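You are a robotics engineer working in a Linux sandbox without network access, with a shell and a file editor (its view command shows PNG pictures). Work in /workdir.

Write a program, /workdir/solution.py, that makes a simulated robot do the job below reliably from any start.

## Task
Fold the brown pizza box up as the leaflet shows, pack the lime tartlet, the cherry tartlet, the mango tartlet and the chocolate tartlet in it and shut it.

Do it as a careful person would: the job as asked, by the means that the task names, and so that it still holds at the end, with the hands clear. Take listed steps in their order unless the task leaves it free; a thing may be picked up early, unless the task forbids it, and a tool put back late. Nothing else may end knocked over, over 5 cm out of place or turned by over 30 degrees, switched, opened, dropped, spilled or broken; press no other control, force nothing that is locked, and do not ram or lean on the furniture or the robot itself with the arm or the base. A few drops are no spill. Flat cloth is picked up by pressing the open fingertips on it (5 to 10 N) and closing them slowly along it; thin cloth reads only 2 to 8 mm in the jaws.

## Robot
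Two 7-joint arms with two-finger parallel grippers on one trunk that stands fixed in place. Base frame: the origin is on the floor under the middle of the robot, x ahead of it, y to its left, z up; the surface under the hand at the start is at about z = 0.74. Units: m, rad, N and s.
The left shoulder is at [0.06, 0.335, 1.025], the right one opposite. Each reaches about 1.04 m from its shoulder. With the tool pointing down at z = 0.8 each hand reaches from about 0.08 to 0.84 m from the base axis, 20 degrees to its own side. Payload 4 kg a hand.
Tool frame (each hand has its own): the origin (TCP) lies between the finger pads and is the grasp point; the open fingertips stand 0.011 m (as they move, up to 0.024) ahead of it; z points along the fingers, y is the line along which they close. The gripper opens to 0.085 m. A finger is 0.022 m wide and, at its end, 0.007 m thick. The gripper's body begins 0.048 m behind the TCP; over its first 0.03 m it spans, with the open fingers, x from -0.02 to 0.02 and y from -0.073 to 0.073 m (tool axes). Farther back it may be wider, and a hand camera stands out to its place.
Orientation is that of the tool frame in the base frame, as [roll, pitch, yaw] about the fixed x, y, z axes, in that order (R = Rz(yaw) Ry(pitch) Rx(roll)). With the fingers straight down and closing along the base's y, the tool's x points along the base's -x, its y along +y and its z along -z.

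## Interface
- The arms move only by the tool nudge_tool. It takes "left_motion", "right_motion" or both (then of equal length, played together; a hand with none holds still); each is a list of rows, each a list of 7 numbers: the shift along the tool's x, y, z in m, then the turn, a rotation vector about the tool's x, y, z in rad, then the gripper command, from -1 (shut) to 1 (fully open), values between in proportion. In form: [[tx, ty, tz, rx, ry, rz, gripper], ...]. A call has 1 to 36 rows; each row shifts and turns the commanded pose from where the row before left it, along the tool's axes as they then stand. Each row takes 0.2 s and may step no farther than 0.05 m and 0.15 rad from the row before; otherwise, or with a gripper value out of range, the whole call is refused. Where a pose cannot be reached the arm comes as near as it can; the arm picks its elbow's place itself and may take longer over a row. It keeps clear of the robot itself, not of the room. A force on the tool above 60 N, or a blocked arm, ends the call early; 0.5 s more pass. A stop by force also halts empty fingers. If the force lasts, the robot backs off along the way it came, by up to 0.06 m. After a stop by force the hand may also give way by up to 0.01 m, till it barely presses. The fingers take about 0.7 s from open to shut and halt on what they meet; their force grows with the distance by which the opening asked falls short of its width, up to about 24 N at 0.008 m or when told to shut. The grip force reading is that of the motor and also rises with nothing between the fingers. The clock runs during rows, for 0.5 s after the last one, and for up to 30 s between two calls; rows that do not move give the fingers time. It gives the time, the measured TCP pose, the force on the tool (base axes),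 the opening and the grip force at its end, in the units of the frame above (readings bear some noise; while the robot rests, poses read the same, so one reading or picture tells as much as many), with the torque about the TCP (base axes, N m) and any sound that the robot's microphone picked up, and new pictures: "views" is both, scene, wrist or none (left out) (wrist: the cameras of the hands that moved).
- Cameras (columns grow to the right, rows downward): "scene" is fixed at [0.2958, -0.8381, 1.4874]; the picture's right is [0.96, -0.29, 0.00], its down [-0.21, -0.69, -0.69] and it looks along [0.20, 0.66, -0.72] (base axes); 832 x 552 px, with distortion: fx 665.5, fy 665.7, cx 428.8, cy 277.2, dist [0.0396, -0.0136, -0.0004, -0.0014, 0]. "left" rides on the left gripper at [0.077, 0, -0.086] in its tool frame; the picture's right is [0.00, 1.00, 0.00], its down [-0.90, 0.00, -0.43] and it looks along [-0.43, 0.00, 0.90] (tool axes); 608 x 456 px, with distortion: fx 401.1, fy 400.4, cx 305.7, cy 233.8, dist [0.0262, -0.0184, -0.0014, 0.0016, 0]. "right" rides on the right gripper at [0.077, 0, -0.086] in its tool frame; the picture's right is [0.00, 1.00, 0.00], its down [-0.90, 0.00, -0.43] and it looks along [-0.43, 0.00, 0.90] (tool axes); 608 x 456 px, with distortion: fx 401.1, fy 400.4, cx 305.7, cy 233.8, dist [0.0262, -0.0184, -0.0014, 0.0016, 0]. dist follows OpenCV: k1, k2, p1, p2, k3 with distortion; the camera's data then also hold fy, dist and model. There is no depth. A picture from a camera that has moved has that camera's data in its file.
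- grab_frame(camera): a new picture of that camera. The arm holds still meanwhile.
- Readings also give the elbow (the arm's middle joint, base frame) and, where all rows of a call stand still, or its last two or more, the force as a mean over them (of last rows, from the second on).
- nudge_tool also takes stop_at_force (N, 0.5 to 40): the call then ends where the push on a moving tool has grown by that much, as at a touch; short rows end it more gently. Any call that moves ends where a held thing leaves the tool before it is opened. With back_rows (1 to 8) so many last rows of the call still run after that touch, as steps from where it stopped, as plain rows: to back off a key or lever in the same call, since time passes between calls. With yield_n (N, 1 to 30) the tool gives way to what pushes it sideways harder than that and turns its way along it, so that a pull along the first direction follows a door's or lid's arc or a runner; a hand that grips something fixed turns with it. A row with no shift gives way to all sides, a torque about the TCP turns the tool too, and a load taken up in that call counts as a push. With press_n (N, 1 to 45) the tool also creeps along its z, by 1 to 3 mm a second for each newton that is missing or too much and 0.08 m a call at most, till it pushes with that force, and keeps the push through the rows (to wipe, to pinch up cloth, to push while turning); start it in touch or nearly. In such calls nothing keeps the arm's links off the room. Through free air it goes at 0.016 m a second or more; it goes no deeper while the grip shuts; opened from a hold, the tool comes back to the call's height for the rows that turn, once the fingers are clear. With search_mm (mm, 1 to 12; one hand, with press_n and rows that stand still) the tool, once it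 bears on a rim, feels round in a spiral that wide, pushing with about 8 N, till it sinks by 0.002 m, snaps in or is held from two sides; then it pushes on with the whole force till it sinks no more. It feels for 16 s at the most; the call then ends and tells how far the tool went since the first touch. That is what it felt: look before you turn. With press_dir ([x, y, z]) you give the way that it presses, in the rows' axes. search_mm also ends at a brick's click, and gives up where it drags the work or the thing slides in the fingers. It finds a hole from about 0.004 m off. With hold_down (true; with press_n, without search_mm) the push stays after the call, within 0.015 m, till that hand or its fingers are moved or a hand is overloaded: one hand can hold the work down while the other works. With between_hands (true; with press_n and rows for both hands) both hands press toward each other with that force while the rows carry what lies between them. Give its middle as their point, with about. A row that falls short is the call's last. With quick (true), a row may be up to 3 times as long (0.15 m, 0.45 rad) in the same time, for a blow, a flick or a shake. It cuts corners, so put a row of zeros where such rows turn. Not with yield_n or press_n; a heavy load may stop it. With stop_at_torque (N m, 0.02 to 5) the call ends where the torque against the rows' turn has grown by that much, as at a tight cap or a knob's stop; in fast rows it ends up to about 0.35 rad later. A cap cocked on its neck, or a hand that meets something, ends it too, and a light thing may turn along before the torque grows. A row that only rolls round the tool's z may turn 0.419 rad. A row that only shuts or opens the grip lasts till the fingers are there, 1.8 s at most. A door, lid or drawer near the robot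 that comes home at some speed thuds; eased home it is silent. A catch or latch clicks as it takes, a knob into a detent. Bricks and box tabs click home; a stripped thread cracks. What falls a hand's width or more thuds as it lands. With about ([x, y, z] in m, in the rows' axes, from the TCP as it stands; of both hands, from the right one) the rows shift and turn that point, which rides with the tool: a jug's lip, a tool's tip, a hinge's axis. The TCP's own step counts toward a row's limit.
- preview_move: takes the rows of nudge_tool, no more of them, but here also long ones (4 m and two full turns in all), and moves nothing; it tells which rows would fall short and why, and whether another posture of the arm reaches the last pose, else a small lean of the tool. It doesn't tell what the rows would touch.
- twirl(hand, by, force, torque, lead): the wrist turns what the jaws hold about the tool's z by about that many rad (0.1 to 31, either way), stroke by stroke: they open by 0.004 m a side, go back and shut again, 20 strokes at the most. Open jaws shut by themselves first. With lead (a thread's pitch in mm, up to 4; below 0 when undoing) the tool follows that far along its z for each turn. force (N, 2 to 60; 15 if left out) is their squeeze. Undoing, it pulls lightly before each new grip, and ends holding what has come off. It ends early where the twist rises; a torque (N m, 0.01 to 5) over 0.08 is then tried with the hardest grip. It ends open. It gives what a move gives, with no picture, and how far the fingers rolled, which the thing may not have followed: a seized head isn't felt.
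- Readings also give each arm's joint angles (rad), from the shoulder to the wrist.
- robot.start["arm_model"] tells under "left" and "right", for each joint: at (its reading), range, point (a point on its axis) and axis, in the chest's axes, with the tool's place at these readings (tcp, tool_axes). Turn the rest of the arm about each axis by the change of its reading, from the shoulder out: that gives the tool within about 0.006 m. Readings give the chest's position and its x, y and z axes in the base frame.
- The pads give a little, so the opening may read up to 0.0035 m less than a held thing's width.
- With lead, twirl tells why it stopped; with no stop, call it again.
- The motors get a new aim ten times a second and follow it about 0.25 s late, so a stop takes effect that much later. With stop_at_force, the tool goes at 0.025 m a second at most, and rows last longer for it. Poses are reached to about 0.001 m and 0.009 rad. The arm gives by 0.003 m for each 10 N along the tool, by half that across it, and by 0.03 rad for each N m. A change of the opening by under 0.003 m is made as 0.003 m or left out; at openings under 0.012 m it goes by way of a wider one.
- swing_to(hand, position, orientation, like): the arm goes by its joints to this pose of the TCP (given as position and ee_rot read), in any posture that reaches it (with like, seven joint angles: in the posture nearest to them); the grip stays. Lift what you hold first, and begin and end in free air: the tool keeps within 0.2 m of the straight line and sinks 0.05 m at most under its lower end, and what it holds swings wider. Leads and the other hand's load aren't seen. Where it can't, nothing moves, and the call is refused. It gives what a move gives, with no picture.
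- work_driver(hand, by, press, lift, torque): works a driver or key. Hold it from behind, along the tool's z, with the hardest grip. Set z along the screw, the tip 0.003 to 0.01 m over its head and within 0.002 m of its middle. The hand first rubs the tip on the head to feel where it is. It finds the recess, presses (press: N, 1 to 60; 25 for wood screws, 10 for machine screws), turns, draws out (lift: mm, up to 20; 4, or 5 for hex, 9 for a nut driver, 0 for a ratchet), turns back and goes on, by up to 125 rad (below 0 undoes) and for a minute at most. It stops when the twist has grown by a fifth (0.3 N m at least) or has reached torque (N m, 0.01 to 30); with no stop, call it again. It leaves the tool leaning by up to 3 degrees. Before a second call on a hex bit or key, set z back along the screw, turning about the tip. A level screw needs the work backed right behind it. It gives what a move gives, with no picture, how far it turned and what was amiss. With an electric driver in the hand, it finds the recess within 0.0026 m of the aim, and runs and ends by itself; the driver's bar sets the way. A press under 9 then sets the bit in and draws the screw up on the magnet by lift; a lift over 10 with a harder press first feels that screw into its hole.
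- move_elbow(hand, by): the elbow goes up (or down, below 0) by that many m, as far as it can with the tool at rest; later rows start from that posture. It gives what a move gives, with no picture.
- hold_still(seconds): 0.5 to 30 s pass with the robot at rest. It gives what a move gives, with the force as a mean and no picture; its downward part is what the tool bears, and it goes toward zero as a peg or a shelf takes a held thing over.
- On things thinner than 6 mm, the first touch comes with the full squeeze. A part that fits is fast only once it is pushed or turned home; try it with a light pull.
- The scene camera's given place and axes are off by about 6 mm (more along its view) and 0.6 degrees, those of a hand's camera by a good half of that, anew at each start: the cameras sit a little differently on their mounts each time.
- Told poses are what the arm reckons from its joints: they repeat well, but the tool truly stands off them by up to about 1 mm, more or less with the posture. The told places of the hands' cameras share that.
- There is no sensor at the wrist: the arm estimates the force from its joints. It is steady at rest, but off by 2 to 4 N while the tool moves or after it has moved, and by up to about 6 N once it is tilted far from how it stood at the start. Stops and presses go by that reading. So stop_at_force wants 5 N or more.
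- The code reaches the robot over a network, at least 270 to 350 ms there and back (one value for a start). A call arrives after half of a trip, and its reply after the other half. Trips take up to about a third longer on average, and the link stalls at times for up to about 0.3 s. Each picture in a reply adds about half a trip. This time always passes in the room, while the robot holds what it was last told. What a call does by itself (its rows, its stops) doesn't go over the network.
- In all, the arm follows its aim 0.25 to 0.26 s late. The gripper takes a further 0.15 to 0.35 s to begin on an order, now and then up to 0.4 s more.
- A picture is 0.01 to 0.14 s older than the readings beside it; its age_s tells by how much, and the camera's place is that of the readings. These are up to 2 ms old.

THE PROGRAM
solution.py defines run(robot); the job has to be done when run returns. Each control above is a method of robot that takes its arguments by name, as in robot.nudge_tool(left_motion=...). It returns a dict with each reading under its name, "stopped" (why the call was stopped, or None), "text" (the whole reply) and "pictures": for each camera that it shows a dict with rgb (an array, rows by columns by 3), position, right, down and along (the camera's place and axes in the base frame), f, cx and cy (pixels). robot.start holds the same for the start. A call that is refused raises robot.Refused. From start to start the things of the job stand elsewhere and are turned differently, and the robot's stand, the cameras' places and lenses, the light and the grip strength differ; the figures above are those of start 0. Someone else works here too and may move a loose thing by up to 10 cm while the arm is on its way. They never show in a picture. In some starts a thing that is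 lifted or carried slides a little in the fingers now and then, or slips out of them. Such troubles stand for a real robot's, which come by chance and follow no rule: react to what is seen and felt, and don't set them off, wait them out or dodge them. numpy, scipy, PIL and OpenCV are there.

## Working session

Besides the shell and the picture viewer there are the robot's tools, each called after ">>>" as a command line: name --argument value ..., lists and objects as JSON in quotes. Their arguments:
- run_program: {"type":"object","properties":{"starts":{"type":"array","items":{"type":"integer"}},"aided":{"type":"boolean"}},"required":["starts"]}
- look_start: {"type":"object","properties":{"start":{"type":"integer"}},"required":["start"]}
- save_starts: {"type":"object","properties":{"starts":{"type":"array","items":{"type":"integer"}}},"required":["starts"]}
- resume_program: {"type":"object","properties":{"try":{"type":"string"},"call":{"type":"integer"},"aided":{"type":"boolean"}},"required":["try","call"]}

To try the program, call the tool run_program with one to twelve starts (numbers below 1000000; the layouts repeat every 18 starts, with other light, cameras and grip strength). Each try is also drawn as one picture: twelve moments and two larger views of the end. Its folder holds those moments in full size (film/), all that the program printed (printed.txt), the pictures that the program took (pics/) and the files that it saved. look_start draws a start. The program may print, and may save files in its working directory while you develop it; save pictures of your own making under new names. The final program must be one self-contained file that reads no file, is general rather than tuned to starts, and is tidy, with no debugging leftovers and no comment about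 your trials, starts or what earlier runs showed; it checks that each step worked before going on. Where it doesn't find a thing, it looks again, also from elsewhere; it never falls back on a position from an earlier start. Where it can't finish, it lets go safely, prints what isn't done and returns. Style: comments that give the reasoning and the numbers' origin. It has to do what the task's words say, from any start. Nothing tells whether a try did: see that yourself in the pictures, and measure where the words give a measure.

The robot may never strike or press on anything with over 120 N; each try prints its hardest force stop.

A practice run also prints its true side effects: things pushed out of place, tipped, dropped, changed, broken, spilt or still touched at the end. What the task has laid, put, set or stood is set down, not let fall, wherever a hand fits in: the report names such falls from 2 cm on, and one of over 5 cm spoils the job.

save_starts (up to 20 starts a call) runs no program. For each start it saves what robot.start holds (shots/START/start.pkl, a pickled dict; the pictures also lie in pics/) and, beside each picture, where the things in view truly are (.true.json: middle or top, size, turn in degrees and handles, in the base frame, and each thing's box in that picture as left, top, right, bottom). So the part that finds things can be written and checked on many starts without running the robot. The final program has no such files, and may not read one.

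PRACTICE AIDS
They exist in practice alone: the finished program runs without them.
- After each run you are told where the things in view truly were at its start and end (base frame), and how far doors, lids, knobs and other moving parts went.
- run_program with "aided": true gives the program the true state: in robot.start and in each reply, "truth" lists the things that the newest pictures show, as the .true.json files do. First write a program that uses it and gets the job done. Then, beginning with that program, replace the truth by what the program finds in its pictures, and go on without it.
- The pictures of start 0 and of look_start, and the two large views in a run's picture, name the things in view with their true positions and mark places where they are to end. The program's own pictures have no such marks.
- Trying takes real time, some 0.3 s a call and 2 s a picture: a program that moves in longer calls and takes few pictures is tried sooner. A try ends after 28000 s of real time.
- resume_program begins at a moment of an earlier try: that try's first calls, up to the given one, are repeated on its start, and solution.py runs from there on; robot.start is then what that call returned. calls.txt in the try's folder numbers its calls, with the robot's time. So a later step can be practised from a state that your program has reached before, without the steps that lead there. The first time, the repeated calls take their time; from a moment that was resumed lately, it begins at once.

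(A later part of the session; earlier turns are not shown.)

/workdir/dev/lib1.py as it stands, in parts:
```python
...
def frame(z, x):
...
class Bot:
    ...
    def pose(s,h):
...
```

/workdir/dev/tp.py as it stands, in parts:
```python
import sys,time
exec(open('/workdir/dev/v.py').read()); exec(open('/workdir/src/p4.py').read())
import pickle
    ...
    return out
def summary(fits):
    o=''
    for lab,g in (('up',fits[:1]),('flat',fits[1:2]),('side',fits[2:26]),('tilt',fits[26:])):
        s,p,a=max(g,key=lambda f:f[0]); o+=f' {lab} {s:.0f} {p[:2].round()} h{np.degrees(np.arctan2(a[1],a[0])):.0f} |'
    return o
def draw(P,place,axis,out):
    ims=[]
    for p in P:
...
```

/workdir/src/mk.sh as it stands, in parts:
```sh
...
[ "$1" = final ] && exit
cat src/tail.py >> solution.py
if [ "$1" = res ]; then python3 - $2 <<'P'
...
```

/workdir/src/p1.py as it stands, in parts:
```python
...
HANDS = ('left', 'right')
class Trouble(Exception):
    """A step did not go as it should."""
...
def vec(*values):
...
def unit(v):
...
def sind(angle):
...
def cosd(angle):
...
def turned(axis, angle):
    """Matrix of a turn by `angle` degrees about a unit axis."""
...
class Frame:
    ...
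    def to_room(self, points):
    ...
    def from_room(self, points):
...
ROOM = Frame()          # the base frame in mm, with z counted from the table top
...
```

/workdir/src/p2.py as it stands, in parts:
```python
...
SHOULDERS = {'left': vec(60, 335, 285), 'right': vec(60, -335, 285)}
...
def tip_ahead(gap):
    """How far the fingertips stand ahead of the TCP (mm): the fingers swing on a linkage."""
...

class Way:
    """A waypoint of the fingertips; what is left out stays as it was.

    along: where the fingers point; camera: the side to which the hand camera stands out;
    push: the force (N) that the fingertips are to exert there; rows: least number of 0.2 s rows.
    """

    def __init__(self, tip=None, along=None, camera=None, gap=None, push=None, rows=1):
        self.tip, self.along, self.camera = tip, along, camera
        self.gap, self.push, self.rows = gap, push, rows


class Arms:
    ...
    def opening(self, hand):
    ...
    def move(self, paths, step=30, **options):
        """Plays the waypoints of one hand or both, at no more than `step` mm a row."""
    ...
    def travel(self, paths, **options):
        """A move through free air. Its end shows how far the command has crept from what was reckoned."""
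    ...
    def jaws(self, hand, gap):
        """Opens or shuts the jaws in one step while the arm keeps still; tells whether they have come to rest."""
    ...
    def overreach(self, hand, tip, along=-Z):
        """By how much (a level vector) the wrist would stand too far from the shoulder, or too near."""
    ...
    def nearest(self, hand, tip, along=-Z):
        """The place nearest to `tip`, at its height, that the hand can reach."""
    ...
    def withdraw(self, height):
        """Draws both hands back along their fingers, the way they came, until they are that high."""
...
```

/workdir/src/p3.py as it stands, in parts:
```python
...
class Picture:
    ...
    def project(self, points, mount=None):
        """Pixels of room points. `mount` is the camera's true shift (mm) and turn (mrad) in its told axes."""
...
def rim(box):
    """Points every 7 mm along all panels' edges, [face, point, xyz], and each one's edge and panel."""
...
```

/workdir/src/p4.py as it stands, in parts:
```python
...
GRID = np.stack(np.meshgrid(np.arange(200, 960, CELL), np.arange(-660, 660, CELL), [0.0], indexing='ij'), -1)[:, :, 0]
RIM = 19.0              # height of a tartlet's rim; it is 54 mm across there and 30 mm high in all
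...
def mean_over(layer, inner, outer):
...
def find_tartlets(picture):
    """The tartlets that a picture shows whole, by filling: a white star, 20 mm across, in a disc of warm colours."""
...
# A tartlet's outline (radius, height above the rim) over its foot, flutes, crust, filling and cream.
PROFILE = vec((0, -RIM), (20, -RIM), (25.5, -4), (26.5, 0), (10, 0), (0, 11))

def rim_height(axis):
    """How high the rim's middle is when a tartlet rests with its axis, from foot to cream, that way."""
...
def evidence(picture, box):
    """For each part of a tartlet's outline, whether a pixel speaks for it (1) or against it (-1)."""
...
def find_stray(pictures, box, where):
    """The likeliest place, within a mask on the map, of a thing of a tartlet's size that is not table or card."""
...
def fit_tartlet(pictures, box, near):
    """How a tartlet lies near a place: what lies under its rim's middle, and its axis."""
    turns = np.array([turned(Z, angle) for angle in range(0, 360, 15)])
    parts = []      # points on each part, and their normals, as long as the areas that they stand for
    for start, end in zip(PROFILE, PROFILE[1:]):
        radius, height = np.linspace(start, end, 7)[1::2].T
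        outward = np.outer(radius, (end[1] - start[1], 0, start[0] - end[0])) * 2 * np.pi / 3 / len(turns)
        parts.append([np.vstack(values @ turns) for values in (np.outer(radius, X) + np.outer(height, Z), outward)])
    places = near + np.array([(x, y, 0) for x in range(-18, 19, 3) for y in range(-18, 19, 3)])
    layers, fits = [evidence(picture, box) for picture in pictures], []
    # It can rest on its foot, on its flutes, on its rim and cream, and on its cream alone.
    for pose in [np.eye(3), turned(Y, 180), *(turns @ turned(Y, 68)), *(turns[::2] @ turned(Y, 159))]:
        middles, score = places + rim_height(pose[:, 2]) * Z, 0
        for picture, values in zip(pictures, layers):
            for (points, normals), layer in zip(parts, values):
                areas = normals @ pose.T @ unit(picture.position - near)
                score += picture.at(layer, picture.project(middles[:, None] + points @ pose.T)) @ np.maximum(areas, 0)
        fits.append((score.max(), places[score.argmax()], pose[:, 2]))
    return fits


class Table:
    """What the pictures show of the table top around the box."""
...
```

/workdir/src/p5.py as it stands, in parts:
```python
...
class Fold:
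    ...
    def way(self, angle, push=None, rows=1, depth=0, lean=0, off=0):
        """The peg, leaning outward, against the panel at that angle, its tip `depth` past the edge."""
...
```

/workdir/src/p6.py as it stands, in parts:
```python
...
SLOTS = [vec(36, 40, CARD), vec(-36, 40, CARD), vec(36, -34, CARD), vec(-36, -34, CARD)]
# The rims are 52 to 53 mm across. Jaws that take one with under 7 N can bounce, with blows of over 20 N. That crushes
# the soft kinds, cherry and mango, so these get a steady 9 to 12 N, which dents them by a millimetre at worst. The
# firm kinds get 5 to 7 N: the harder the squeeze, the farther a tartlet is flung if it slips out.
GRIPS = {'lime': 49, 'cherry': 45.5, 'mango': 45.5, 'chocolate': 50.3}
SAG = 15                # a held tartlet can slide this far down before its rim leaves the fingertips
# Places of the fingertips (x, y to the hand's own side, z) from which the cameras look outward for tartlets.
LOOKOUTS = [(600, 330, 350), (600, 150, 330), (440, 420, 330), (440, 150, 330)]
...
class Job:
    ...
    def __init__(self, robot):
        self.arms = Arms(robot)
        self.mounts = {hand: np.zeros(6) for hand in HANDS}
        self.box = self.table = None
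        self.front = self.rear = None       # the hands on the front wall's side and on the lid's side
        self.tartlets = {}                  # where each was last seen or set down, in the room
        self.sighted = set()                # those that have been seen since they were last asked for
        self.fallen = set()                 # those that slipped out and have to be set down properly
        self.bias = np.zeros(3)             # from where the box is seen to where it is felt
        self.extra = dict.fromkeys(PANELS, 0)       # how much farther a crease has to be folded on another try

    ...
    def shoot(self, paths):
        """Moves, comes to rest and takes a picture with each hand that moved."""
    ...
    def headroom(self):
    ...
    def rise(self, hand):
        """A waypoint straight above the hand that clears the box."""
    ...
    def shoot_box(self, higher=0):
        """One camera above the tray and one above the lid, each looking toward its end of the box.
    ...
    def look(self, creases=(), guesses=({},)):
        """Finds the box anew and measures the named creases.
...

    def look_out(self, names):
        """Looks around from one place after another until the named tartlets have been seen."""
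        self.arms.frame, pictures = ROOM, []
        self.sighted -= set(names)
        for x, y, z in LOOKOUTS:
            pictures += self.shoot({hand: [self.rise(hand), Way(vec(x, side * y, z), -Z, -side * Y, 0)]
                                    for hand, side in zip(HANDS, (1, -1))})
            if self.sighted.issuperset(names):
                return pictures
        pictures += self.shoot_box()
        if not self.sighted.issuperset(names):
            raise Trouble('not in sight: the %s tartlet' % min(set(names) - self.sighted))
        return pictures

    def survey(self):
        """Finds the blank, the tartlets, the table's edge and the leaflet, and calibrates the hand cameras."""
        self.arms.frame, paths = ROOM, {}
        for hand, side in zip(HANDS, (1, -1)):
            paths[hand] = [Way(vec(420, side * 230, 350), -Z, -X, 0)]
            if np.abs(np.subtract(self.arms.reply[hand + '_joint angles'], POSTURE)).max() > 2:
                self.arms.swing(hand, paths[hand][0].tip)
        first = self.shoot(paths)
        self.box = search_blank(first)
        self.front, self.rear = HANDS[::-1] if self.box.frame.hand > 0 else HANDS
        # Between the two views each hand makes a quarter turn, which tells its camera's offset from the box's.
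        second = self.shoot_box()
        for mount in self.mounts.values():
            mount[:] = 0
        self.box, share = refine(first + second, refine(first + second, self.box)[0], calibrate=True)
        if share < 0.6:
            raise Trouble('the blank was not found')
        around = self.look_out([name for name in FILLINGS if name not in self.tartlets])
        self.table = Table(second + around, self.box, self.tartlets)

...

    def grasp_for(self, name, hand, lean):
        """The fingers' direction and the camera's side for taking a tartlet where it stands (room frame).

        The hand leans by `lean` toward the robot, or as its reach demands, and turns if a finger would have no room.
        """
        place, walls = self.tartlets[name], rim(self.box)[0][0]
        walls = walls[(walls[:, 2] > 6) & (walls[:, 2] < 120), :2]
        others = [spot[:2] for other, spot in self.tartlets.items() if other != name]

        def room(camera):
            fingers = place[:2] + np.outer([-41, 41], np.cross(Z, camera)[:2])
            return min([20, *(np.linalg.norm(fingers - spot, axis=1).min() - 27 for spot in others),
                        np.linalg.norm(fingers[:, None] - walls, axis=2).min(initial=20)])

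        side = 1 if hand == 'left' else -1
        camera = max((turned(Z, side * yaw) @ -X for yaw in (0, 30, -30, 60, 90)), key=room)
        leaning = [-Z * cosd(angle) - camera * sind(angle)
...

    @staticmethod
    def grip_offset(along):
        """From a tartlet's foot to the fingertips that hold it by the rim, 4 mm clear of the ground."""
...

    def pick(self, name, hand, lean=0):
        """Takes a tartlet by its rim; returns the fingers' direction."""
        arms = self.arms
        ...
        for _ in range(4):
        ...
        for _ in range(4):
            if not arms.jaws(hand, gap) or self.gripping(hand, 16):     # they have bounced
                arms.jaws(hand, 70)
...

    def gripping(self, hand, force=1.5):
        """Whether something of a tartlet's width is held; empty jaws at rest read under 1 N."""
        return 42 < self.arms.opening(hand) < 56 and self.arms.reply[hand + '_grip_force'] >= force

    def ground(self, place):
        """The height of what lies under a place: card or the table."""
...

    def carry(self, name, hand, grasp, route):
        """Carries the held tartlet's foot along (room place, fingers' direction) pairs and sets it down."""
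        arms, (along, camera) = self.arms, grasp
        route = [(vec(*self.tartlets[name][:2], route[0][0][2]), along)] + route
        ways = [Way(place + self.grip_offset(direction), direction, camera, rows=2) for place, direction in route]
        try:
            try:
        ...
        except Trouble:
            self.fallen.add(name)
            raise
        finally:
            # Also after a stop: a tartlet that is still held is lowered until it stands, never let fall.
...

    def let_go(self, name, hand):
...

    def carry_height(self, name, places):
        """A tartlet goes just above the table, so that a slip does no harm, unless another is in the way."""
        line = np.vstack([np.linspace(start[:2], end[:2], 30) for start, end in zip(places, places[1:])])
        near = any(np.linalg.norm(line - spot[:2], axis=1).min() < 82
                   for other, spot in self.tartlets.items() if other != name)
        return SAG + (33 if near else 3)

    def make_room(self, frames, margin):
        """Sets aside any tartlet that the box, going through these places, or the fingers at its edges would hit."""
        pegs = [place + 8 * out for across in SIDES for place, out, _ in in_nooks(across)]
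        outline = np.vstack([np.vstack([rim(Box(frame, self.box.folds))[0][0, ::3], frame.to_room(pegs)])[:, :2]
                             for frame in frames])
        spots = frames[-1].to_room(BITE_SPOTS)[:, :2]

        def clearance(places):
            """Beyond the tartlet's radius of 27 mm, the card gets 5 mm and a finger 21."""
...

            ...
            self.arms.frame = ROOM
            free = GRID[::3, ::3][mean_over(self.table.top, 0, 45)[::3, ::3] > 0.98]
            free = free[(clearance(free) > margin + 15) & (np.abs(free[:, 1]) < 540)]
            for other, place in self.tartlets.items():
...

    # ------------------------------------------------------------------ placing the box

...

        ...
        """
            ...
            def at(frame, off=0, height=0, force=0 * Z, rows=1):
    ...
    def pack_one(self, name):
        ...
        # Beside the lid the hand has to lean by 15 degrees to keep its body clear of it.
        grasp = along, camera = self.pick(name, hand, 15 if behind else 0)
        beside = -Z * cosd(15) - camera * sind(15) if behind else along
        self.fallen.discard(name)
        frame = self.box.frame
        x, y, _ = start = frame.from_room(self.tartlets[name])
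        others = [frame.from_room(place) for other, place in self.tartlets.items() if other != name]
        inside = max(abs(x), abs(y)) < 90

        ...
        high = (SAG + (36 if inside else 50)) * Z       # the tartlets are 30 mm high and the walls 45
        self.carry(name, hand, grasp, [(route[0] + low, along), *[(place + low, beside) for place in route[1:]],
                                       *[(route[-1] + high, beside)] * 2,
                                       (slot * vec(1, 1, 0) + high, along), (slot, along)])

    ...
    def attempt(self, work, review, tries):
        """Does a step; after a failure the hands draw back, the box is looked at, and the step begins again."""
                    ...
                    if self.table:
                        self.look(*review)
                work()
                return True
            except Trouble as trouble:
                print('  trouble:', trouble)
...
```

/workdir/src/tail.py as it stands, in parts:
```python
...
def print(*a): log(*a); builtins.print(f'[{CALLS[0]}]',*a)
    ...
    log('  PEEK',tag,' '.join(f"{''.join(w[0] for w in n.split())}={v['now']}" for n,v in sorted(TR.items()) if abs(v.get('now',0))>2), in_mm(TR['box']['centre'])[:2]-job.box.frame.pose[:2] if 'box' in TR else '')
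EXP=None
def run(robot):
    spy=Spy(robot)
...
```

View /tmp/o.png

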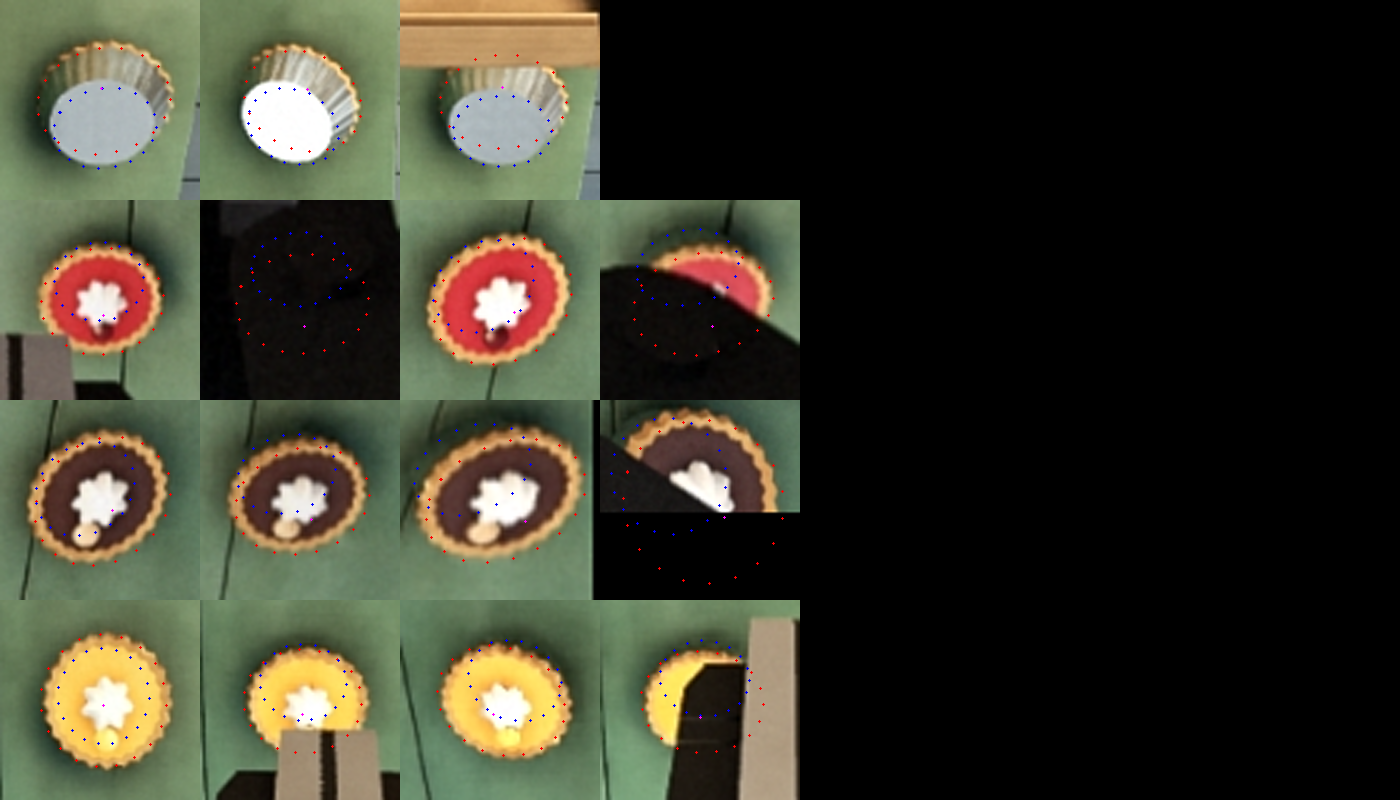

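```bash
cd /workdir; python3 - <<'P'
p='src/p4.py'; s=open(p).read()
s=s.replace("""PROFILE = vec((0, -RIM), (20, -RIM), (25.5, -4), (26.5, 0), (10, 0), (0, 11))""","""PROFILE = vec((0, -RIM), (20, -RIM), (25.5, -4), (27, 0), (11, 0), (0, 11))""")
s=s.replace("""    layers, fits = [evidence(picture, box) for picture in pictures], []
""","""    pictures = [picture for picture in pictures if picture.at(picture.clear, picture.project(places[None])).any()]
    layers, fits = [evidence(picture, box) for picture in pictures], []
""")
s=s.replace("        fits.append((score.max(), places[score.argmax()], pose[:, 2]))\n    return fits","        fits.append((score.max(), places[score.argmax()], pose[:, 2]))\n    return fits")
open(p,'w').write(s)

p='src/p6.py'; s=open(p).read()
def rep(a,b):
    global s
    assert s.count(a)==1,a
    s=s.replace(a,b)
def between(a,b,new):
    global s
    i=s.index(a); j=s.index(b,i); s=s[:i]+new+s[j:]
between("# The rims are 52 to 53 mm","SAG = 15",'''# The rims are 52 to 53 mm across. Jaws that take one with under 7 N can bounce, with blows of over 20 N. That crushes
# the soft kinds, cherry and mango, so these get a steady 10 to 15 N, which dents them by 1 or 2 mm. The firm kinds
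# get 5 to 7 N: the harder the squeeze, the farther a tartlet is flung if it slips out.
GRIPS = {'lime': 49, 'cherry': 44.8, 'mango': 44.8, 'chocolate': 50.3}
LEANS = (-50, 40)       # away from the camera's side and toward it; thus far all of the hand stays above the tartlets
''')
rep("self.gripping(hand, 16)","self.gripping(hand, 19)")
rep("""        self.bias = np.zeros(3) ""","""        self.lost = None                    # one that slipped out and has not been seen standing since
        self.bias = np.zeros(3) """)
between("    def look_out(self, names):","    def survey(self):",'''    def lookouts(self):
        """Pictures of the table from one place after another, and last of the box."""
        self.arms.frame = ROOM
        for x, y, z in LOOKOUTS:
            yield self.shoot({hand: [self.rise(hand), Way(vec(x, side * y, z), -Z, -side * Y, 0)]
                              for hand, side in zip(HANDS, (1, -1))})
        yield self.shoot_box()

    def look_out(self, names):
        """Looks around until the named tartlets have been seen."""
        self.sighted -= set(names)
        pictures = []
        for pair in self.lookouts():
            pictures += pair
            if self.sighted.issuperset(names):
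                return pictures
        raise Trouble('not in sight: the %s tartlet' % min(set(names) - self.sighted))

''')
between("    def grasp_for(self","    @staticmethod\n    def grip_offset",'''    def others(self, name):
        return np.array([place for other, place in self.tartlets.items() if other != name])

    def grasp_for(self, name, hand, lean, camera=None):
        """The fingers' direction and the camera's side for taking a tartlet where it stands (room frame).

        The hand leans by `lean` toward the camera's side, or as its reach demands. Unless it is given, that side
        is the robot's, or one that leaves the fingers more room.
        """
        place, walls = self.tartlets[name], rim(self.box)[0][0]
        walls = walls[(walls[:, 2] > 6) & (walls[:, 2] < 120), :2]

        def room(camera):
            fingers = place + np.outer([-41, 41], np.cross(Z, camera))
            return min(20, KDTree(self.others(name)).query(fingers)[0].min() - 27,
                       np.linalg.norm(fingers[:, None, :2] - walls, axis=2).min(initial=20))

        if camera is None:
            camera = max((inward(hand, yaw) for yaw in (0, 30, -30, 60, 90)), key=room)
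        leans = sorted([lean, *range(-15, 36, 5)], key=lambda angle: abs(angle - lean))
        return min((leaning(camera, angle) for angle in leans), key=lambda along: sum(
            np.linalg.norm(self.arms.overreach(hand, place + height * Z, along)) for height in (5, 65))), camera

''')
between("    def pick(self","    def gripping(",'''    def hover(self, name, hand, grasp):
        """Takes the other hand out of the way; returns the waypoints to 60 mm above the grip on a tartlet."""
        arms, other = self.arms, HANDS[hand == 'left']
        tip = self.tartlets[name] + self.grip_offset(grasp[0])
        ways = [Way(tip + 60 * Z, *grasp, 85)]
        if np.linalg.norm(arms.tip(hand) - ways[0].tip) > 40:
            arms.travel({other: [self.rise(other), Way(vec(430, 430 if other == 'left' else -430, 260), -Z, -X)]})
            ways = [self.rise(hand), Way(arms.nearest(hand, tip + self.headroom() * Z, grasp[0]), *grasp, 85)] + ways
        return ways

    def pick(self, name, hand, lean=0):
        """Takes a standing tartlet; returns the grasp."""
        self.arms.frame = ROOM
        for _ in range(4):
            place, grasp = self.tartlets[name], self.grasp_for(name, hand, lean)
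            # It may have been moved while the hand was on its way, so the last look is from right above it.
            seen = find_tartlets(self.shoot({hand: self.hover(name, hand, grasp)})[0]).get(name)
            if seen is None:
                self.arms.move({hand: [self.rise(hand)]})
                self.look_out([name])
                raise Trouble('the %s tartlet was not where it had been' % name)
            if np.linalg.norm(seen - place) < 15:
                break
        self.take(name, hand, seen + self.grip_offset(grasp[0]), grasp[0])
        return grasp

    def take(self, name, hand, tip, along):
        """Comes down around a tartlet and shuts the jaws on its rim."""
        arms, gap = self.arms, GRIPS[name]
        arms.move({hand: [Way(tip + 48 * Z, gap=70, rows=3)]})
        advance = along * (tip_ahead(gap) - tip_ahead(70))      # of the fingertips as they shut
        arms.move({hand: [Way(tip + self.ground(tip) * Z - advance), Way(rows=2)]}, stop_at_force=8)
        for _ in range(4):
            if not arms.jaws(hand, gap) or self.gripping(hand, 19):     # they have bounced
                arms.jaws(hand, 70)
            elif self.gripping(hand, 3):
                return
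            else:
                gap = GRIPS[name] - 3       # for a tartlet that has a dent
        self.let_go(name, hand)
        raise Trouble('the %s tartlet is not in the fingers' % name)

''')
rep("return 42 < self.arms.opening(hand) < 56","return 41 < self.arms.opening(hand) < 56")
between("    def carry(self","        try:\n            try:",'''    def carry(self, name, hand, grasp, route):
        """Carries the held tartlet's foot along a route of (room place, grasp) and sets it down."""
        arms = self.arms
        route = [(vec(*self.tartlets[name][:2], route[0][0][2]), grasp)] + route
        ways = [Way(place + self.grip_offset(along), along, camera, rows=2) for place, (along, camera) in route]
''')
rep("            self.fallen.add(name)\n","            self.fallen.add(name)\n            self.lost = name\n")
between("    def carry_height(","    def make_room(",'''    def carry_height(self, name, places):
        """A tartlet goes just above the table, so that a slip does no harm, unless another is in the way."""
        line = np.vstack([np.linspace(start, end, 30) for start, end in zip(places, places[1:])])
        return SAG + (33 if KDTree(self.others(name)).query(line)[0].min() < 82 else 3)

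    def free_spot(self, name, hand, suits):
        """The place nearest to a tartlet that suits, lies on the table in the hand's reach, and is clear of others."""
        free = GRID[::3, ::3][mean_over(self.table.top, 0, 45)[::3, ::3] > 0.98]
        free = free[suits(free) & (KDTree(self.others(name)).query(free)[0] > 100)]
        for place in free[np.argsort(np.linalg.norm(free - self.tartlets[name], axis=1))]:
            if place[0] > 370 and abs(place[1]) < 540 and not self.arms.overreach(hand, place + 60 * Z).any():
                return place
        raise Trouble('no room to set the %s tartlet aside' % name)

''')
between("            free = GRID[::3, ::3][mean_over(self.table.top, 0, 45)[::3, ::3] > 0.98]\n            free = free[(clear","    # ------------------------------------------------------------------ placing the box",'''            spot = self.free_spot(name, hand, lambda places: clearance(places) > margin + 15)
            grasp = self.pick(name, hand)
            height = self.carry_height(name, [self.tartlets[name], spot])
            self.carry(name, hand, grasp, [(spot + height * Z, grasp), (spot, grasp)])
            self.look()

    def recover(self, name):
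        """Finds a tartlet that has slipped out, and stands it up if it has landed on its side or upside down."""
        for _ in range(6):
            self.sighted.discard(name)
            pictures = sum(self.lookouts(), [])
            self.table.top |= Table(pictures, self.box, self.tartlets).top
            near = self.tartlets[name]
            if name not in self.sighted:
                taken = KDTree(np.vstack([self.others(name), self.table.leaflet])).query(GRID)[0] < 45
                near, score = find_stray(pictures, self.box, ~taken & (GRID[..., 0] > self.table.edge - 10)
                                         & (np.linalg.norm(GRID - near, axis=2) < 300))
                print('  stray', near, score)
                if score < 0.2:
                    raise Trouble('not in sight: the %s tartlet' % name)
            fits = fit_tartlet(pictures, self.box, near)
            _, self.tartlets[name], axis = max(fits, key=lambda fit: fit[0])
            print('  fit', name in self.sighted, summary(fits))
            if axis[2] > 0.9:
                self.lost = None
                return
            self.turn_up(name, axis)
        raise Trouble('the %s tartlet does not stand up' % name)

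    def turn_up(self, name, axis):
        """Takes a tipped tartlet across its rim's level diameter and turns it about that, by up to a quarter turn.

        The hand needs room to lean for that, and its reach only allows it square to the line from the shoulder.
        So a tartlet that doesn't lie that way on a free part of the table is first brought there.
        """
        self.arms.frame, frame, place, edges = ROOM, self.box.frame, self.tartlets[name], rim(self.box)[0][0, ::3]
        x, y, _ = frame.from_room(place)
        hand = self.rear if y > 100 else self.front
        shoulder = SHOULDERS[hand] * vec(1, 1, 0)

        def roomy(places):
            """The camera comes low 130 mm from the fingertips; from there the hand and the arm slope up."""
            room = np.linalg.norm(places[:, None, :2] - edges[:, :2], axis=2) - 0.9 * edges[:, 2]
            return (room.min(1) > 130) & (np.linalg.norm(places - shoulder, axis=1) < 600) & (places @ shoulder > 0)

        spot = self.free_spot(name, hand, roomy)
        square = unit(np.cross(spot - shoulder, np.sign(shoulder[1]) * Z))
        camera = unit(axis * vec(1, 1, 0)) if axis[2] > -0.99 else square
        camera = camera * np.sign(camera @ inward(hand, 65))    # the wrist turns from 25 degrees outward to 155 inward
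        tilt = np.degrees(np.arctan2(axis @ camera, axis[2]))
        ready = np.linalg.norm(spot - place) < 40 and camera @ square > cosd(25)
        grasp = along, _ = self.grasp_for(name, hand, np.clip(tilt / 2, *LEANS) if ready else 0, camera)
        lean = np.degrees(np.arcsin(-along @ camera))
        last = np.clip(lean - tilt, *LEANS) if ready else lean
        # The grip is that for a standing tartlet, raised with the rim, or lowered by the 2 mm that the ground allows.
        raised = max(rim_height(axis) - RIM, -2)
        self.arms.travel({hand: self.hover(name, hand, grasp)})
        self.take(name, hand, place + self.grip_offset(along) + raised * Z, along)
        end = leaning(camera if ready else square, last), camera if ready else square
        if ready:
            route, spot = [(place + (SAG + 3) * Z, end)], place
            raised = rim_height(-leaning(camera, tilt + last - lean)) - RIM
        else:
            clear = frame.to_room((x, max(y, 300) if y > 100 else min(y, -143), 0))
            low = self.carry_height(name, [place, clear, spot]) * Z
            high = (SAG + 50) * Z if max(abs(x), abs(y)) < 97 else low
            route = [(clear + high, grasp), (clear + low, grasp), (spot + low, end)]
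        print('  turn', ready, place, spot, 'tilt', tilt, lean, last, raised)
        self.carry(name, hand, grasp, route + [(spot + raised * Z, end)])

''')
between("        grasp = along, camera = self.pick(name, hand, 15 if behind else 0)","        self.fallen.discard(name)",'''        grasp = self.pick(name, hand, 15 if behind else 0)
        beside = (leaning(grasp[1], 15), grasp[1]) if behind else grasp
''')
rep("        others = [frame.from_room(place) for other, place in self.tartlets.items() if other != name]\n","        others = frame.from_room(self.others(name))\n")
rep("""[(route[0] + low, along), *[(place + low, beside) for place in route[1:]],""","""[(route[0] + low, grasp), *[(place + low, beside) for place in route[1:]],""")
rep("(slot * vec(1, 1, 0) + high, along), (slot, along)])","(slot * vec(1, 1, 0) + high, grasp), (slot, grasp)])")
rep("""                        self.look(*review)
""","""                        self.look(*review)
                    if self.lost:
                        self.recover(self.lost)
""")
open(p,'w').write(s)

p='src/p2.py'; s=open(p).read()
rep('''class Way:''','''def inward(hand, angle):
    """The level direction toward the robot, turned by `angle` toward the other hand's side."""
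    return turned(Z, angle if hand == 'left' else -angle) @ -X


def leaning(side, angle):
    """Where the fingers point when the hand leans by `angle` toward a side."""
    return -Z * cosd(angle) - side * sind(angle)


class Way:''')
open(p,'w').write(s)
p='src/tail.py'; s=open(p).read()
rep("EXP=None\n","""def summary(fits):
    o=''
    for lab,g in (('up',fits[:1]),('flat',fits[1:2]),('side',fits[2:26]),('tilt',fits[26:])):
        s,p,a=max(g,key=lambda f:f[0]); o+=f' {lab} {s:.0f} {p[:2].round()} h{np.degrees(np.arctan2(a[1],a[0])):.0f} |'
    return o
EXP=None
""")
open(p,'w').write(s)
P
cat > dev/r1.py <<'P'
def tip_over(job,name,h,over,first,last,z):
    "practice: lets a tartlet fall from a turned hand"
    a=job.arms; along,cam=job.pick(name,h,first); off=job.grip_offset(along); p=job.tartlets[name]
    k=inward(h,70)
    a.move({h:[Way(p+off+z*Z),Way(over+z*Z,leaning(k,0),k),Way(over+z*Z,leaning(k,last),k)]})
    a.jaws(h,75); a.move({h:[Way(over+(z+80)*Z),Way(over+(z+130)*Z,-Z,-X)]}); job.tartlets[name]=over; job.lost=name; job.fallen.add(name)
def dump(job,tag):
    d={k:v for k,v in job.__dict__.items() if k!='arms'}; d['box']=(job.box.frame.pose,job.box.frame.hand,job.box.folds); d['table']=(job.table.edge,job.table.leaflet[::7].astype(np.int16),np.packbits(job.table.top))
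    pickle.dump((0,CALLS[0],d,None),open(f'state{tag}.pkl','wb'))
def EXP(job,first):
    job.survey(); job.attempt(job.place_blank,(),4)
    for name,(f,l) in (('lime',(30,-95)),('cherry',(10,-65))):
        h='left' if job.tartlets[name][1]>0 else 'right'; s=1 if h=='left' else -1
        job.arms.frame=ROOM
        try:
            over=job.free_spot(name,h,lambda q:(q[:,1]*s>400)&(q[:,0]<600)&(q[:,0]>job.table.edge+90))
            tip_over(job,name,h,over,f,l,85); dump(job,name); print('DROPPED',name,over)
            for i in range(2):
                try: job.recover(name); print('STANDS',name); break
                except Trouble as t: print('trouble',t); job.arms.withdraw(130)
        except Trouble as t: print('setup trouble',t); job.arms.withdraw(130)
    return False
P
src/mk.sh dev "$(cat dev/r1.py)"
```

```text
(no output)
```

>>> run_program --starts '[258,260,263,265]'

```text
start 258: the program crashed; ended at 104 s after 31 calls; force stops 0; side effects: tartlet is still touched; picture: runs/107_start258/film.png
truly, at the start (base frame, m): brown pizza box middle [0.609, -0.133, 0.741], turned 5.0 degrees; lime tartlet middle [0.512, 0.276, 0.755], turned 56.0 degrees; brown pizza box inside top [0.609, -0.131, 0.743], turned 5.0 degrees; cherry tartlet middle [0.546, -0.415, 0.755], turned -139.0 degrees; mango tartlet middle [0.709, 0.263, 0.755], turned 47.0 degrees; chocolate tartlet middle [0.675, -0.465, 0.755], turned -177.0 degrees; brown pizza box lid flap middle [0.578, 0.205, 0.741], turned to 0.0 degrees (shut 90.0, open 0.0); brown pizza box left lid wing middle [0.484, 0.091, 0.741], turned to 0.0 degrees (shut 90.0, open 0.0); brown pizza box lid middle [0.588, 0.097, 0.741], turned to 0.0 degrees (shut 90.0, open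 0.0); brown pizza box right lid wing middle [0.691, 0.11, 0.741], turned to 0.0 degrees (shut 90.0, open 0.0); brown pizza box left back ear middle [0.486, -0.026, 0.741], turned to 0.0 degrees (shut 90.0, open 0.0); brown pizza box back wall middle [0.598, -0.015, 0.741], turned to -0.0 degrees (shut 90.0, open 0.0); brown pizza box left front ear middle [0.508, -0.263, 0.741], turned to 0.0 degrees (shut 90.0, open 0.0); brown pizza box left side middle [0.497, -0.144, 0.741], turned to 0.0 degrees (shut 90.0, open 0.0); brown pizza box front wall middle [0.62, -0.251, 0.741], turned to -0.0 degrees (shut 90.0, open 0.0); brown pizza box wall top middle [0.623, -0.276, 0.741], turned to 0.0 degrees (shut 90.0, open 0.0)
truly, at the end (base frame, m): brown pizza box middle [0.53, -0.106, 0.742], turned 0.0 degrees; lime tartlet middle [0.509, 0.416, 0.837], turned -26.0 degrees; brown pizza box inside top [0.53, -0.104, 0.743], turned 0.0 degrees; cherry tartlet middle [0.546, -0.415, 0.755], turned -139.0 degrees; mango tartlet middle [0.709, 0.263, 0.755], turned 47.0 degrees; chocolate tartlet middle [0.675, -0.465, 0.755], turned -177.0 degrees; brown pizza box lid flap middle [0.53, 0.234, 0.741], turned to 0.0 degrees (shut 90.0, open 0.0); brown pizza box lid middle [0.53, 0.126, 0.741], turned to 0.0 degrees (shut 90.0, open 0.0); brown pizza box left lid wing middle [0.427, 0.129, 0.741], turned to 0.0 degrees (shut 90.0, open 0.0); brown pizza box right lid wing middle [0.634, 0.129, 0.742], turned to 0.0 degrees (shut 90.0, open 0.0); brown pizza box inner wall middle [0.53, -0.273, 0.742], turned to -0.0 degrees (shut 90.0, open 0.0); brown pizza box left front ear middle [0.417, -0.226, 0.742], turned to 0.1 degrees (shut 90.0, open 0.0); brown pizza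 box wall top middle [0.53, -0.249, 0.742], turned to -0.0 degrees (shut 90.0, open 0.0); brown pizza box front wall middle [0.53, -0.224, 0.742], turned to 0.0 degrees (shut 90.0, open 0.0); brown pizza box right front ear middle [0.643, -0.226, 0.742], turned to 0.0 degrees (shut 90.0, open 0.0); brown pizza box back wall middle [0.53, 0.013, 0.742], turned to -0.0 degrees (shut 90.0, open 0.0)
truly, parts that move: brown pizza box lid flap turns from 90 (shut) to 0 (open) degrees: 0 at the start, 0 to 0 on the way, 0 at the end; brown pizza box left lid wing turns from 90 (shut) to 0 (open) degrees: 0 at the start, 0 to 0 on the way, 0 at the end; brown pizza box lid turns from 90 (shut) to 0 (open) degrees: 0 at the start, 0 to 0 on the way, 0 at the end; brown pizza box right lid wing turns from 90 (shut) to 0 (open) degrees: 0 at the start, 0 to 0 on the way, 0 at the end; brown pizza box left back ear turns from 90 (shut) to 0 (open) degrees: 0 at the start, 0 to 0 on the way, 0 at the end; brown pizza box back wall turns from 90 (shut) to 0 (open) degrees: -0 at the start, -0 to -0 on the way, -0 at the end; brown pizza box left front ear turns from 90 (shut) to 0 (open) degrees: 0 at the start, 0 to 0.1 on the way, 0.1 at the end; brown pizza box left side turns from 90 (shut) to 0 (open) degrees: 0 at the start, 0 to 0 on the way, 0 at the end
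[30] setup trouble a move ended early (out of reach)
Traceback (most recent call last):
  File "solution.py", line 1742, in EXP
    tip_over(job,name,h,over,f,l,85); dump(job,name); print('DROPPED',name,over)
    ~~~~~~~~^^^^^^^^^^^^^^^^^^^^^^^^
  File "solution.py", line 1730, in tip_over
    a.move({h:[Way(p+off+z*Z),Way(over+z*Z,leaning(k,0),k),Way(over+z*Z,leaning(k,last),k)]})
    ~~~~~~^^^^^^^^^^^^^^^^^^^^^^^^^^^^^^^^^^^^^^^^^^^^^^^^^^^^^^^^^^^^^^^^^^^^^^^^^^^^^^^^^^^
  File "solution.py", line 225, in move
    raise Trouble('a move ended early (%s)' % (self.reply['stopped'] or 'out of reach'))
<run_path>.Trouble: a move ended early (out of reach)

During handling of the above exception, another exception occurred:

Traceback (most recent call last):
  File "solution.py", line 1694, in run
    if EXP and not EXP(job,first): return
                   ~~~^^^^^^^^^^^
  File "solution.py", line 1746, in EXP
    except Trouble as t: print('setup trouble',t); job.arms.withdraw(130)
                                                   ~~~~~~~~~~~~~~~~~^^^^^
  File "solution.py", line 270, in withdraw
    self.move(paths)
    ~~~~~~~~~^^^^^^^
  File "solution.py", line 225, in move
    raise Trouble('a move ended early (%s)' % (self.reply['stopped'] or 'out of reach'))
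<run_path>.Trouble: a move ended early (out of reach)

start 260: the program ran to its end; ended at 144 s after 37 calls; force stops 0; side effects: tartlet was dropped, not set down; tartlet was dropped, not set down; lime tartlet was let fall 6 cm into its place; cherry tartlet was let fall 7 cm into its place; picture: runs/107_start260/film.png
truly, at the start (base frame, m): brown pizza box middle [0.541, -0.139, 0.741], turned -26.0 degrees; lime tartlet middle [0.447, 0.292, 0.755], turned 148.0 degrees; brown pizza box inside top [0.542, -0.138, 0.743], turned -26.0 degrees; cherry tartlet middle [0.506, -0.447, 0.755], turned 179.0 degrees; mango tartlet middle [0.59, 0.35, 0.755], turned -135.0 degrees; chocolate tartlet middle [0.609, -0.472, 0.755], turned 6.0 degrees; brown pizza box left lid wing middle [0.55, 0.117, 0.741], turned to 0.0 degrees (shut 90.0, open 0.0); brown pizza box left back ear middle [0.491, 0.016, 0.741], turned to 0.0 degrees (shut 90.0, open 0.0); brown pizza box lid middle [0.642, 0.069, 0.741], turned to 0.0 degrees (shut 90.0, open 0.0); brown pizza box back wall middle [0.593, -0.033, 0.741], turned to -0.0 degrees (shut 90.0, open 0.0); brown pizza box lid flap middle [0.689, 0.167, 0.741], turned to 0.0 degrees (shut 90.0, open 0.0); brown pizza box inner wall middle [0.468, -0.29, 0.741], turned to 0.0 degrees (shut 90.0, open 0.0); brown pizza box wall top middle [0.479, -0.268, 0.741], turned to 0.0 degrees (shut 90.0, open 0.0); brown pizza box left side middle [0.439, -0.09, 0.741], turned to 0.0 degrees (shut 90.0, open 0.0); brown pizza box front wall middle [0.49, -0.246, 0.741], turned to -0.0 degrees (shut 90.0, open 0.0); brown pizza box right lid wing middle [0.736, 0.026, 0.741], turned to 0.0 degrees (shut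 90.0, open 0.0)
truly, at the end (base frame, m): brown pizza box middle [0.545, -0.107, 0.742], turned -1.0 degrees; lime tartlet middle [0.456, 0.396, 0.755], turned 51.0 degrees; brown pizza box inside top [0.545, -0.105, 0.743], turned -1.0 degrees; cherry tartlet middle [0.477, -0.41, 0.755], turned 122.0 degrees; mango tartlet middle [0.59, 0.35, 0.755], turned -135.0 degrees; brown pizza box lid middle [0.549, 0.124, 0.742], turned to 0.0 degrees (shut 90.0, open 0.0); brown pizza box front wall middle [0.542, -0.225, 0.742], turned to -0.0 degrees (shut 90.0, open 0.0); brown pizza box lid flap middle [0.552, 0.233, 0.742], turned to 0.0 degrees (shut 90.0, open 0.0); brown pizza box wall top middle [0.542, -0.25, 0.742], turned to 0.0 degrees (shut 90.0, open 0.0); brown pizza box right lid wing middle [0.653, 0.125, 0.742], turned to 0.0 degrees (shut 90.0, open 0.0); brown pizza box inner wall middle [0.541, -0.274, 0.742], turned to 0.0 degrees (shut 90.0, open 0.0); brown pizza box left lid wing middle [0.446, 0.13, 0.742], turned to 0.0 degrees (shut 90.0, open 0.0); brown pizza box right front ear middle [0.655, -0.229, 0.742], turned to 0.0 degrees (shut 90.0, open 0.0); brown pizza box right side middle [0.658, -0.109, 0.742], turned to 0.0 degrees (shut 90.0, open 0.0); brown pizza box left front ear middle [0.429, -0.225, 0.742], turned to 0.0 degrees (shut 90.0, open 0.0); brown pizza box left side middle [0.431, -0.104, 0.742], turned to -0.0 degrees (shut 90.0, open 0.0)
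truly, parts that move: brown pizza box left lid wing turns from 90 (shut) to 0 (open) degrees: 0 at the start, 0 to 0 on the way, 0 at the end; brown pizza box left back ear turns from 90 (shut) to 0 (open) degrees: 0 at the start, 0 to 0 on the way, 0 at the end; brown pizza box lid turns from 90 (shut) to 0 (open) degrees: 0 at the start, 0 to 0 on the way, 0 at the end; brown pizza box back wall turns from 90 (shut) to 0 (open) degrees: -0 at the start, -0 to -0 on the way, -0 at the end; brown pizza box lid flap turns from 90 (shut) to 0 (open) degrees: 0 at the start, 0 to 0 on the way, 0 at the end; brown pizza box inner wall turns from 90 (shut) to 0 (open) degrees: 0 at the start, 0 to 0 on the way, 0 at the end; brown pizza box wall top turns from 90 (shut) to 0 (open) degrees: 0 at the start, 0 to 0 on the way, 0 at the end; brown pizza box left side turns from 90 (shut) to 0 (open) degrees: 0 at the start, 0 to 0 on the way, -0 at the end
[17] DROPPED lime [464. 402.   0.]
[22]   fit True  up 5462 [457. 397.] h0 | flat -1828 [457. 397.] h0 | side 3493 [460. 394.] h-60 | tilt -1141 [460. 394.] h-30 |
[22] STANDS lime
[32] DROPPED cherry [ 506. -450.    0.]
[37]   fit True  up 5570 [ 478. -411.] h0 | flat -1668 [ 478. -414.] h0 | side 3648 [ 481. -408.] h60 | tilt -1102 [ 478. -408.] h90 |
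[37] STANDS cherry

start 263: the program ran to its end; ended at 116 s after 32 calls; force stops 0; side effects: tartlet is still touched; tartlet was dropped, not set down; cherry tartlet was let fall 6 cm into its place; picture: runs/107_start263/film.png
truly, at the start (base frame, m): brown pizza box middle [0.594, 0.064, 0.741], turned 168.0 degrees; lime tartlet middle [0.614, 0.391, 0.755], turned 145.0 degrees; brown pizza box inside top [0.594, 0.062, 0.743], turned 168.0 degrees; cherry tartlet middle [0.48, -0.336, 0.755], turned 38.0 degrees; mango tartlet middle [0.799, 0.408, 0.755], turned -168.0 degrees; chocolate tartlet middle [0.679, -0.344, 0.755], turned -90.0 degrees; brown pizza box lid middle [0.546, -0.162, 0.741], turned to 0.0 degrees (shut 90.0, open 0.0); brown pizza box lid flap middle [0.524, -0.269, 0.741], turned to 0.0 degrees (shut 90.0, open 0.0); brown pizza box right lid wing middle [0.444, -0.144, 0.741], turned to 0.0 degrees (shut 90.0, open 0.0); brown pizza box left lid wing middle [0.647, -0.187, 0.741], turned to 0.0 degrees (shut 90.0, open 0.0); brown pizza box back wall middle [0.57, -0.052, 0.741], turned to -0.0 degrees (shut 90.0, open 0.0); brown pizza box right back ear middle [0.459, -0.028, 0.741], turned to 0.0 degrees (shut 90.0, open 0.0); brown pizza box left back ear middle [0.68, -0.075, 0.741], turned to 0.0 degrees (shut 90.0, open 0.0); brown pizza box right front ear middle [0.509, 0.205, 0.741], turned to -0.0 degrees (shut 90.0, open 0.0); brown pizza box inner wall middle [0.629, 0.228, 0.741], turned to 0.0 degrees (shut 90.0, open 0.0); brown pizza box wall top middle [0.624, 0.204, 0.741], turned to 0.0 degrees (shut 90.0, open 0.0)
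truly, at the end (base frame, m): brown pizza box middle [0.553, 0.074, 0.742], turned 179.0 degrees; lime tartlet middle [0.554, 0.127, 0.986], turned -131.0 degrees; brown pizza box inside top [0.553, 0.073, 0.743], turned 179.0 degrees; cherry tartlet middle [0.386, -0.278, 0.755], turned -47.0 degrees; mango tartlet middle [0.799, 0.408, 0.755], turned -168.0 degrees; chocolate tartlet middle [0.679, -0.344, 0.755], turned -90.0 degrees; brown pizza box lid middle [0.55, -0.157, 0.742], turned to 0.0 degrees (shut 90.0, open 0.0); brown pizza box lid flap middle [0.548, -0.265, 0.742], turned to 0.0 degrees (shut 90.0, open 0.0); brown pizza box front wall middle [0.554, 0.193, 0.742], turned to 0.0 degrees (shut 90.0, open 0.0); brown pizza box wall top middle [0.555, 0.218, 0.742], turned to -0.0 degrees (shut 90.0, open 0.0); brown pizza box left lid wing middle [0.653, -0.161, 0.742], turned to 0.0 degrees (shut 90.0, open 0.0); brown pizza box right lid wing middle [0.446, -0.158, 0.741], turned to 0.0 degrees (shut 90.0, open 0.0); brown pizza box inner wall middle [0.555, 0.242, 0.742], turned to -0.0 degrees (shut 90.0, open 0.0); brown pizza box left side middle [0.666, 0.073, 0.742], turned to -0.0 degrees (shut 90.0, open 0.0); brown pizza box right side middle [0.44, 0.076, 0.742], turned to 0.0 degrees (shut 90.0, open 0.0); brown pizza box left front ear middle [0.667, 0.193, 0.742], turned to 0.0 degrees (shut 90.0, open 0.0)
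truly, parts that move: brown pizza box lid turns from 90 (shut) to 0 (open) degrees: 0 at the start, 0 to 0 on the way, 0 at the end; brown pizza box lid flap turns from 90 (shut) to 0 (open) degrees: 0 at the start, 0 to 0 on the way, 0 at the end; brown pizza box right lid wing turns from 90 (shut) to 0 (open) degrees: 0 at the start, 0 to 0 on the way, 0 at the end; brown pizza box left lid wing turns from 90 (shut) to 0 (open) degrees: 0 at the start, 0 to 0 on the way, 0 at the end; brown pizza box back wall turns from 90 (shut) to 0 (open) degrees: -0 at the start, -0 to -0 on the way, -0 at the end; brown pizza box right back ear turns from 90 (shut) to 0 (open) degrees: 0 at the start, 0 to 0 on the way, 0 at the end; brown pizza box left back ear turns from 90 (shut) to 0 (open) degrees: 0 at the start, 0 to 0 on the way, 0 at the end; brown pizza box right front ear turns from 90 (shut) to 0 (open) degrees: -0 at the start, -0 to 0.2 on the way, 0.2 at the end
[16] setup trouble a move ended early (out of reach)
[27] DROPPED cherry [ 482. -402.    0.]
[32]   fit True  up 7234 [ 385. -278.] h0 | flat 2564 [ 370. -296.] h0 | side 5618 [ 391. -275.] h45 | tilt 3177 [ 370. -296.] h30 |
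[32] STANDS cherry

start 265: the program crashed; ended at 65 s after 15 calls; force stops 0; side effects: tartlet is still touched; picture: runs/107_start265/film.png
truly, at the start (base frame, m): brown pizza box middle [0.594, 0.038, 0.741], turned 21.0 degrees; lime tartlet middle [0.524, 0.456, 0.755], turned 36.0 degrees; brown pizza box inside top [0.593, 0.039, 0.743], turned 21.0 degrees; cherry tartlet middle [0.521, -0.352, 0.755], turned 170.0 degrees; mango tartlet middle [0.764, 0.333, 0.755], turned -83.0 degrees; chocolate tartlet middle [0.637, -0.342, 0.755], turned -146.0 degrees; brown pizza box lid middle [0.51, 0.253, 0.741], turned to 0.0 degrees (shut 90.0, open 0.0); brown pizza box left lid wing middle [0.412, 0.218, 0.741], turned to 0.0 degrees (shut 90.0, open 0.0); brown pizza box back wall middle [0.551, 0.148, 0.741], turned to -0.0 degrees (shut 90.0, open 0.0); brown pizza box left front ear middle [0.532, -0.116, 0.741], turned to 0.0 degrees (shut 90.0, open 0.0); brown pizza box left back ear middle [0.446, 0.106, 0.741], turned to 0.0 degrees (shut 90.0, open 0.0); brown pizza box right lid wing middle [0.606, 0.293, 0.741], turned to 0.0 degrees (shut 90.0, open 0.0); brown pizza box lid flap middle [0.471, 0.354, 0.741], turned to 0.0 degrees (shut 90.0, open 0.0); brown pizza box right back ear middle [0.656, 0.188, 0.741], turned to 0.0 degrees (shut 90.0, open 0.0); brown pizza box inner wall middle [0.654, -0.119, 0.741], turned to 0.0 degrees (shut 90.0, open 0.0); brown pizza box wall top middle [0.646, -0.096, 0.741], turned to 0.0 degrees (shut 90.0, open 0.0)
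truly, at the end (base frame, m): brown pizza box middle [0.549, -0.074, 0.742], turned 0.0 degrees; lime tartlet middle [0.522, 0.468, 0.837], turned -32.0 degrees; brown pizza box inside top [0.549, -0.072, 0.743], turned 0.0 degrees; cherry tartlet middle [0.521, -0.352, 0.755], turned 170.0 degrees; mango tartlet middle [0.764, 0.333, 0.755], turned -83.0 degrees; chocolate tartlet middle [0.637, -0.342, 0.755], turned -146.0 degrees; brown pizza box lid flap middle [0.55, 0.266, 0.741], turned to 0.0 degrees (shut 90.0, open 0.0); brown pizza box lid middle [0.55, 0.158, 0.741], turned to 0.0 degrees (shut 90.0, open 0.0); brown pizza box left lid wing middle [0.446, 0.161, 0.741], turned to 0.0 degrees (shut 90.0, open 0.0); brown pizza box inner wall middle [0.549, -0.241, 0.742], turned to -0.0 degrees (shut 90.0, open 0.0); brown pizza box right lid wing middle [0.654, 0.16, 0.742], turned to 0.0 degrees (shut 90.0, open 0.0); brown pizza box left front ear middle [0.436, -0.194, 0.742], turned to 0.0 degrees (shut 90.0, open 0.0); brown pizza box wall top middle [0.549, -0.217, 0.742], turned to -0.0 degrees (shut 90.0, open 0.0); brown pizza box front wall middle [0.549, -0.192, 0.742], turned to 0.0 degrees (shut 90.0, open 0.0); brown pizza box right front ear middle [0.662, -0.194, 0.742], turned to 0.0 degrees (shut 90.0, open 0.0); brown pizza box back wall middle [0.55, 0.045, 0.742], turned to -0.0 degrees (shut 90.0, open 0.0)
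truly, parts that move: brown pizza box lid turns from 90 (shut) to 0 (open) degrees: 0 at the start, 0 to 0 on the way, 0 at the end; brown pizza box left lid wing turns from 90 (shut) to 0 (open) degrees: 0 at the start, 0 to 0 on the way, 0 at the end; brown pizza box back wall turns from 90 (shut) to 0 (open) degrees: -0 at the start, -0 to -0 on the way, -0 at the end; brown pizza box left front ear turns from 90 (shut) to 0 (open) degrees: 0 at the start, 0 to 0 on the way, 0 at the end; brown pizza box left back ear turns from 90 (shut) to 0 (open) degrees: 0 at the start, 0 to 0 on the way, 0 at the end; brown pizza box right lid wing turns from 90 (shut) to 0 (open) degrees: 0 at the start, 0 to 0 on the way, 0 at the end; brown pizza box lid flap turns from 90 (shut) to 0 (open) degrees: 0 at the start, 0 to 0 on the way, 0 at the end; brown pizza box right back ear turns from 90 (shut) to 0 (open) degrees: 0 at the start, 0 to 0 on the way, 0 at the end
[14] setup trouble a move ended early (out of reach)
Traceback (most recent call last):
  File "solution.py", line 1742, in EXP
    tip_over(job,name,h,over,f,l,85); dump(job,name); print('DROPPED',name,over)
    ~~~~~~~~^^^^^^^^^^^^^^^^^^^^^^^^
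  File "solution.py", line 1730, in tip_over
    a.move({h:[Way(p+off+z*Z),Way(over+z*Z,leaning(k,0),k),Way(over+z*Z,leaning(k,last),k)]})
    ~~~~~~^^^^^^^^^^^^^^^^^^^^^^^^^^^^^^^^^^^^^^^^^^^^^^^^^^^^^^^^^^^^^^^^^^^^^^^^^^^^^^^^^^^
  File "solution.py", line 225, in move
    raise Trouble('a move ended early (%s)' % (self.reply['stopped'] or 'out of reach'))
<run_path>.Trouble: a move ended early (out of reach)

During handling of the above exception, another exception occurred:

Traceback (most recent call last):
  File "solution.py", line 1694, in run
    if EXP and not EXP(job,first): return
                   ~~~^^^^^^^^^^^
  File "solution.py", line 1746, in EXP
    except Trouble as t: print('setup trouble',t); job.arms.withdraw(130)
                                                   ~~~~~~~~~~~~~~~~~^^^^^
  File "solution.py", line 270, in withdraw
    self.move(paths)
    ~~~~~~~~~^^^^^^^
  File "solution.py", line 225, in move
    raise Trouble('a move ended early (%s)' % (self.reply['stopped'] or 'out of reach'))
<run_path>.Trouble: a move ended early (out of reach)
```

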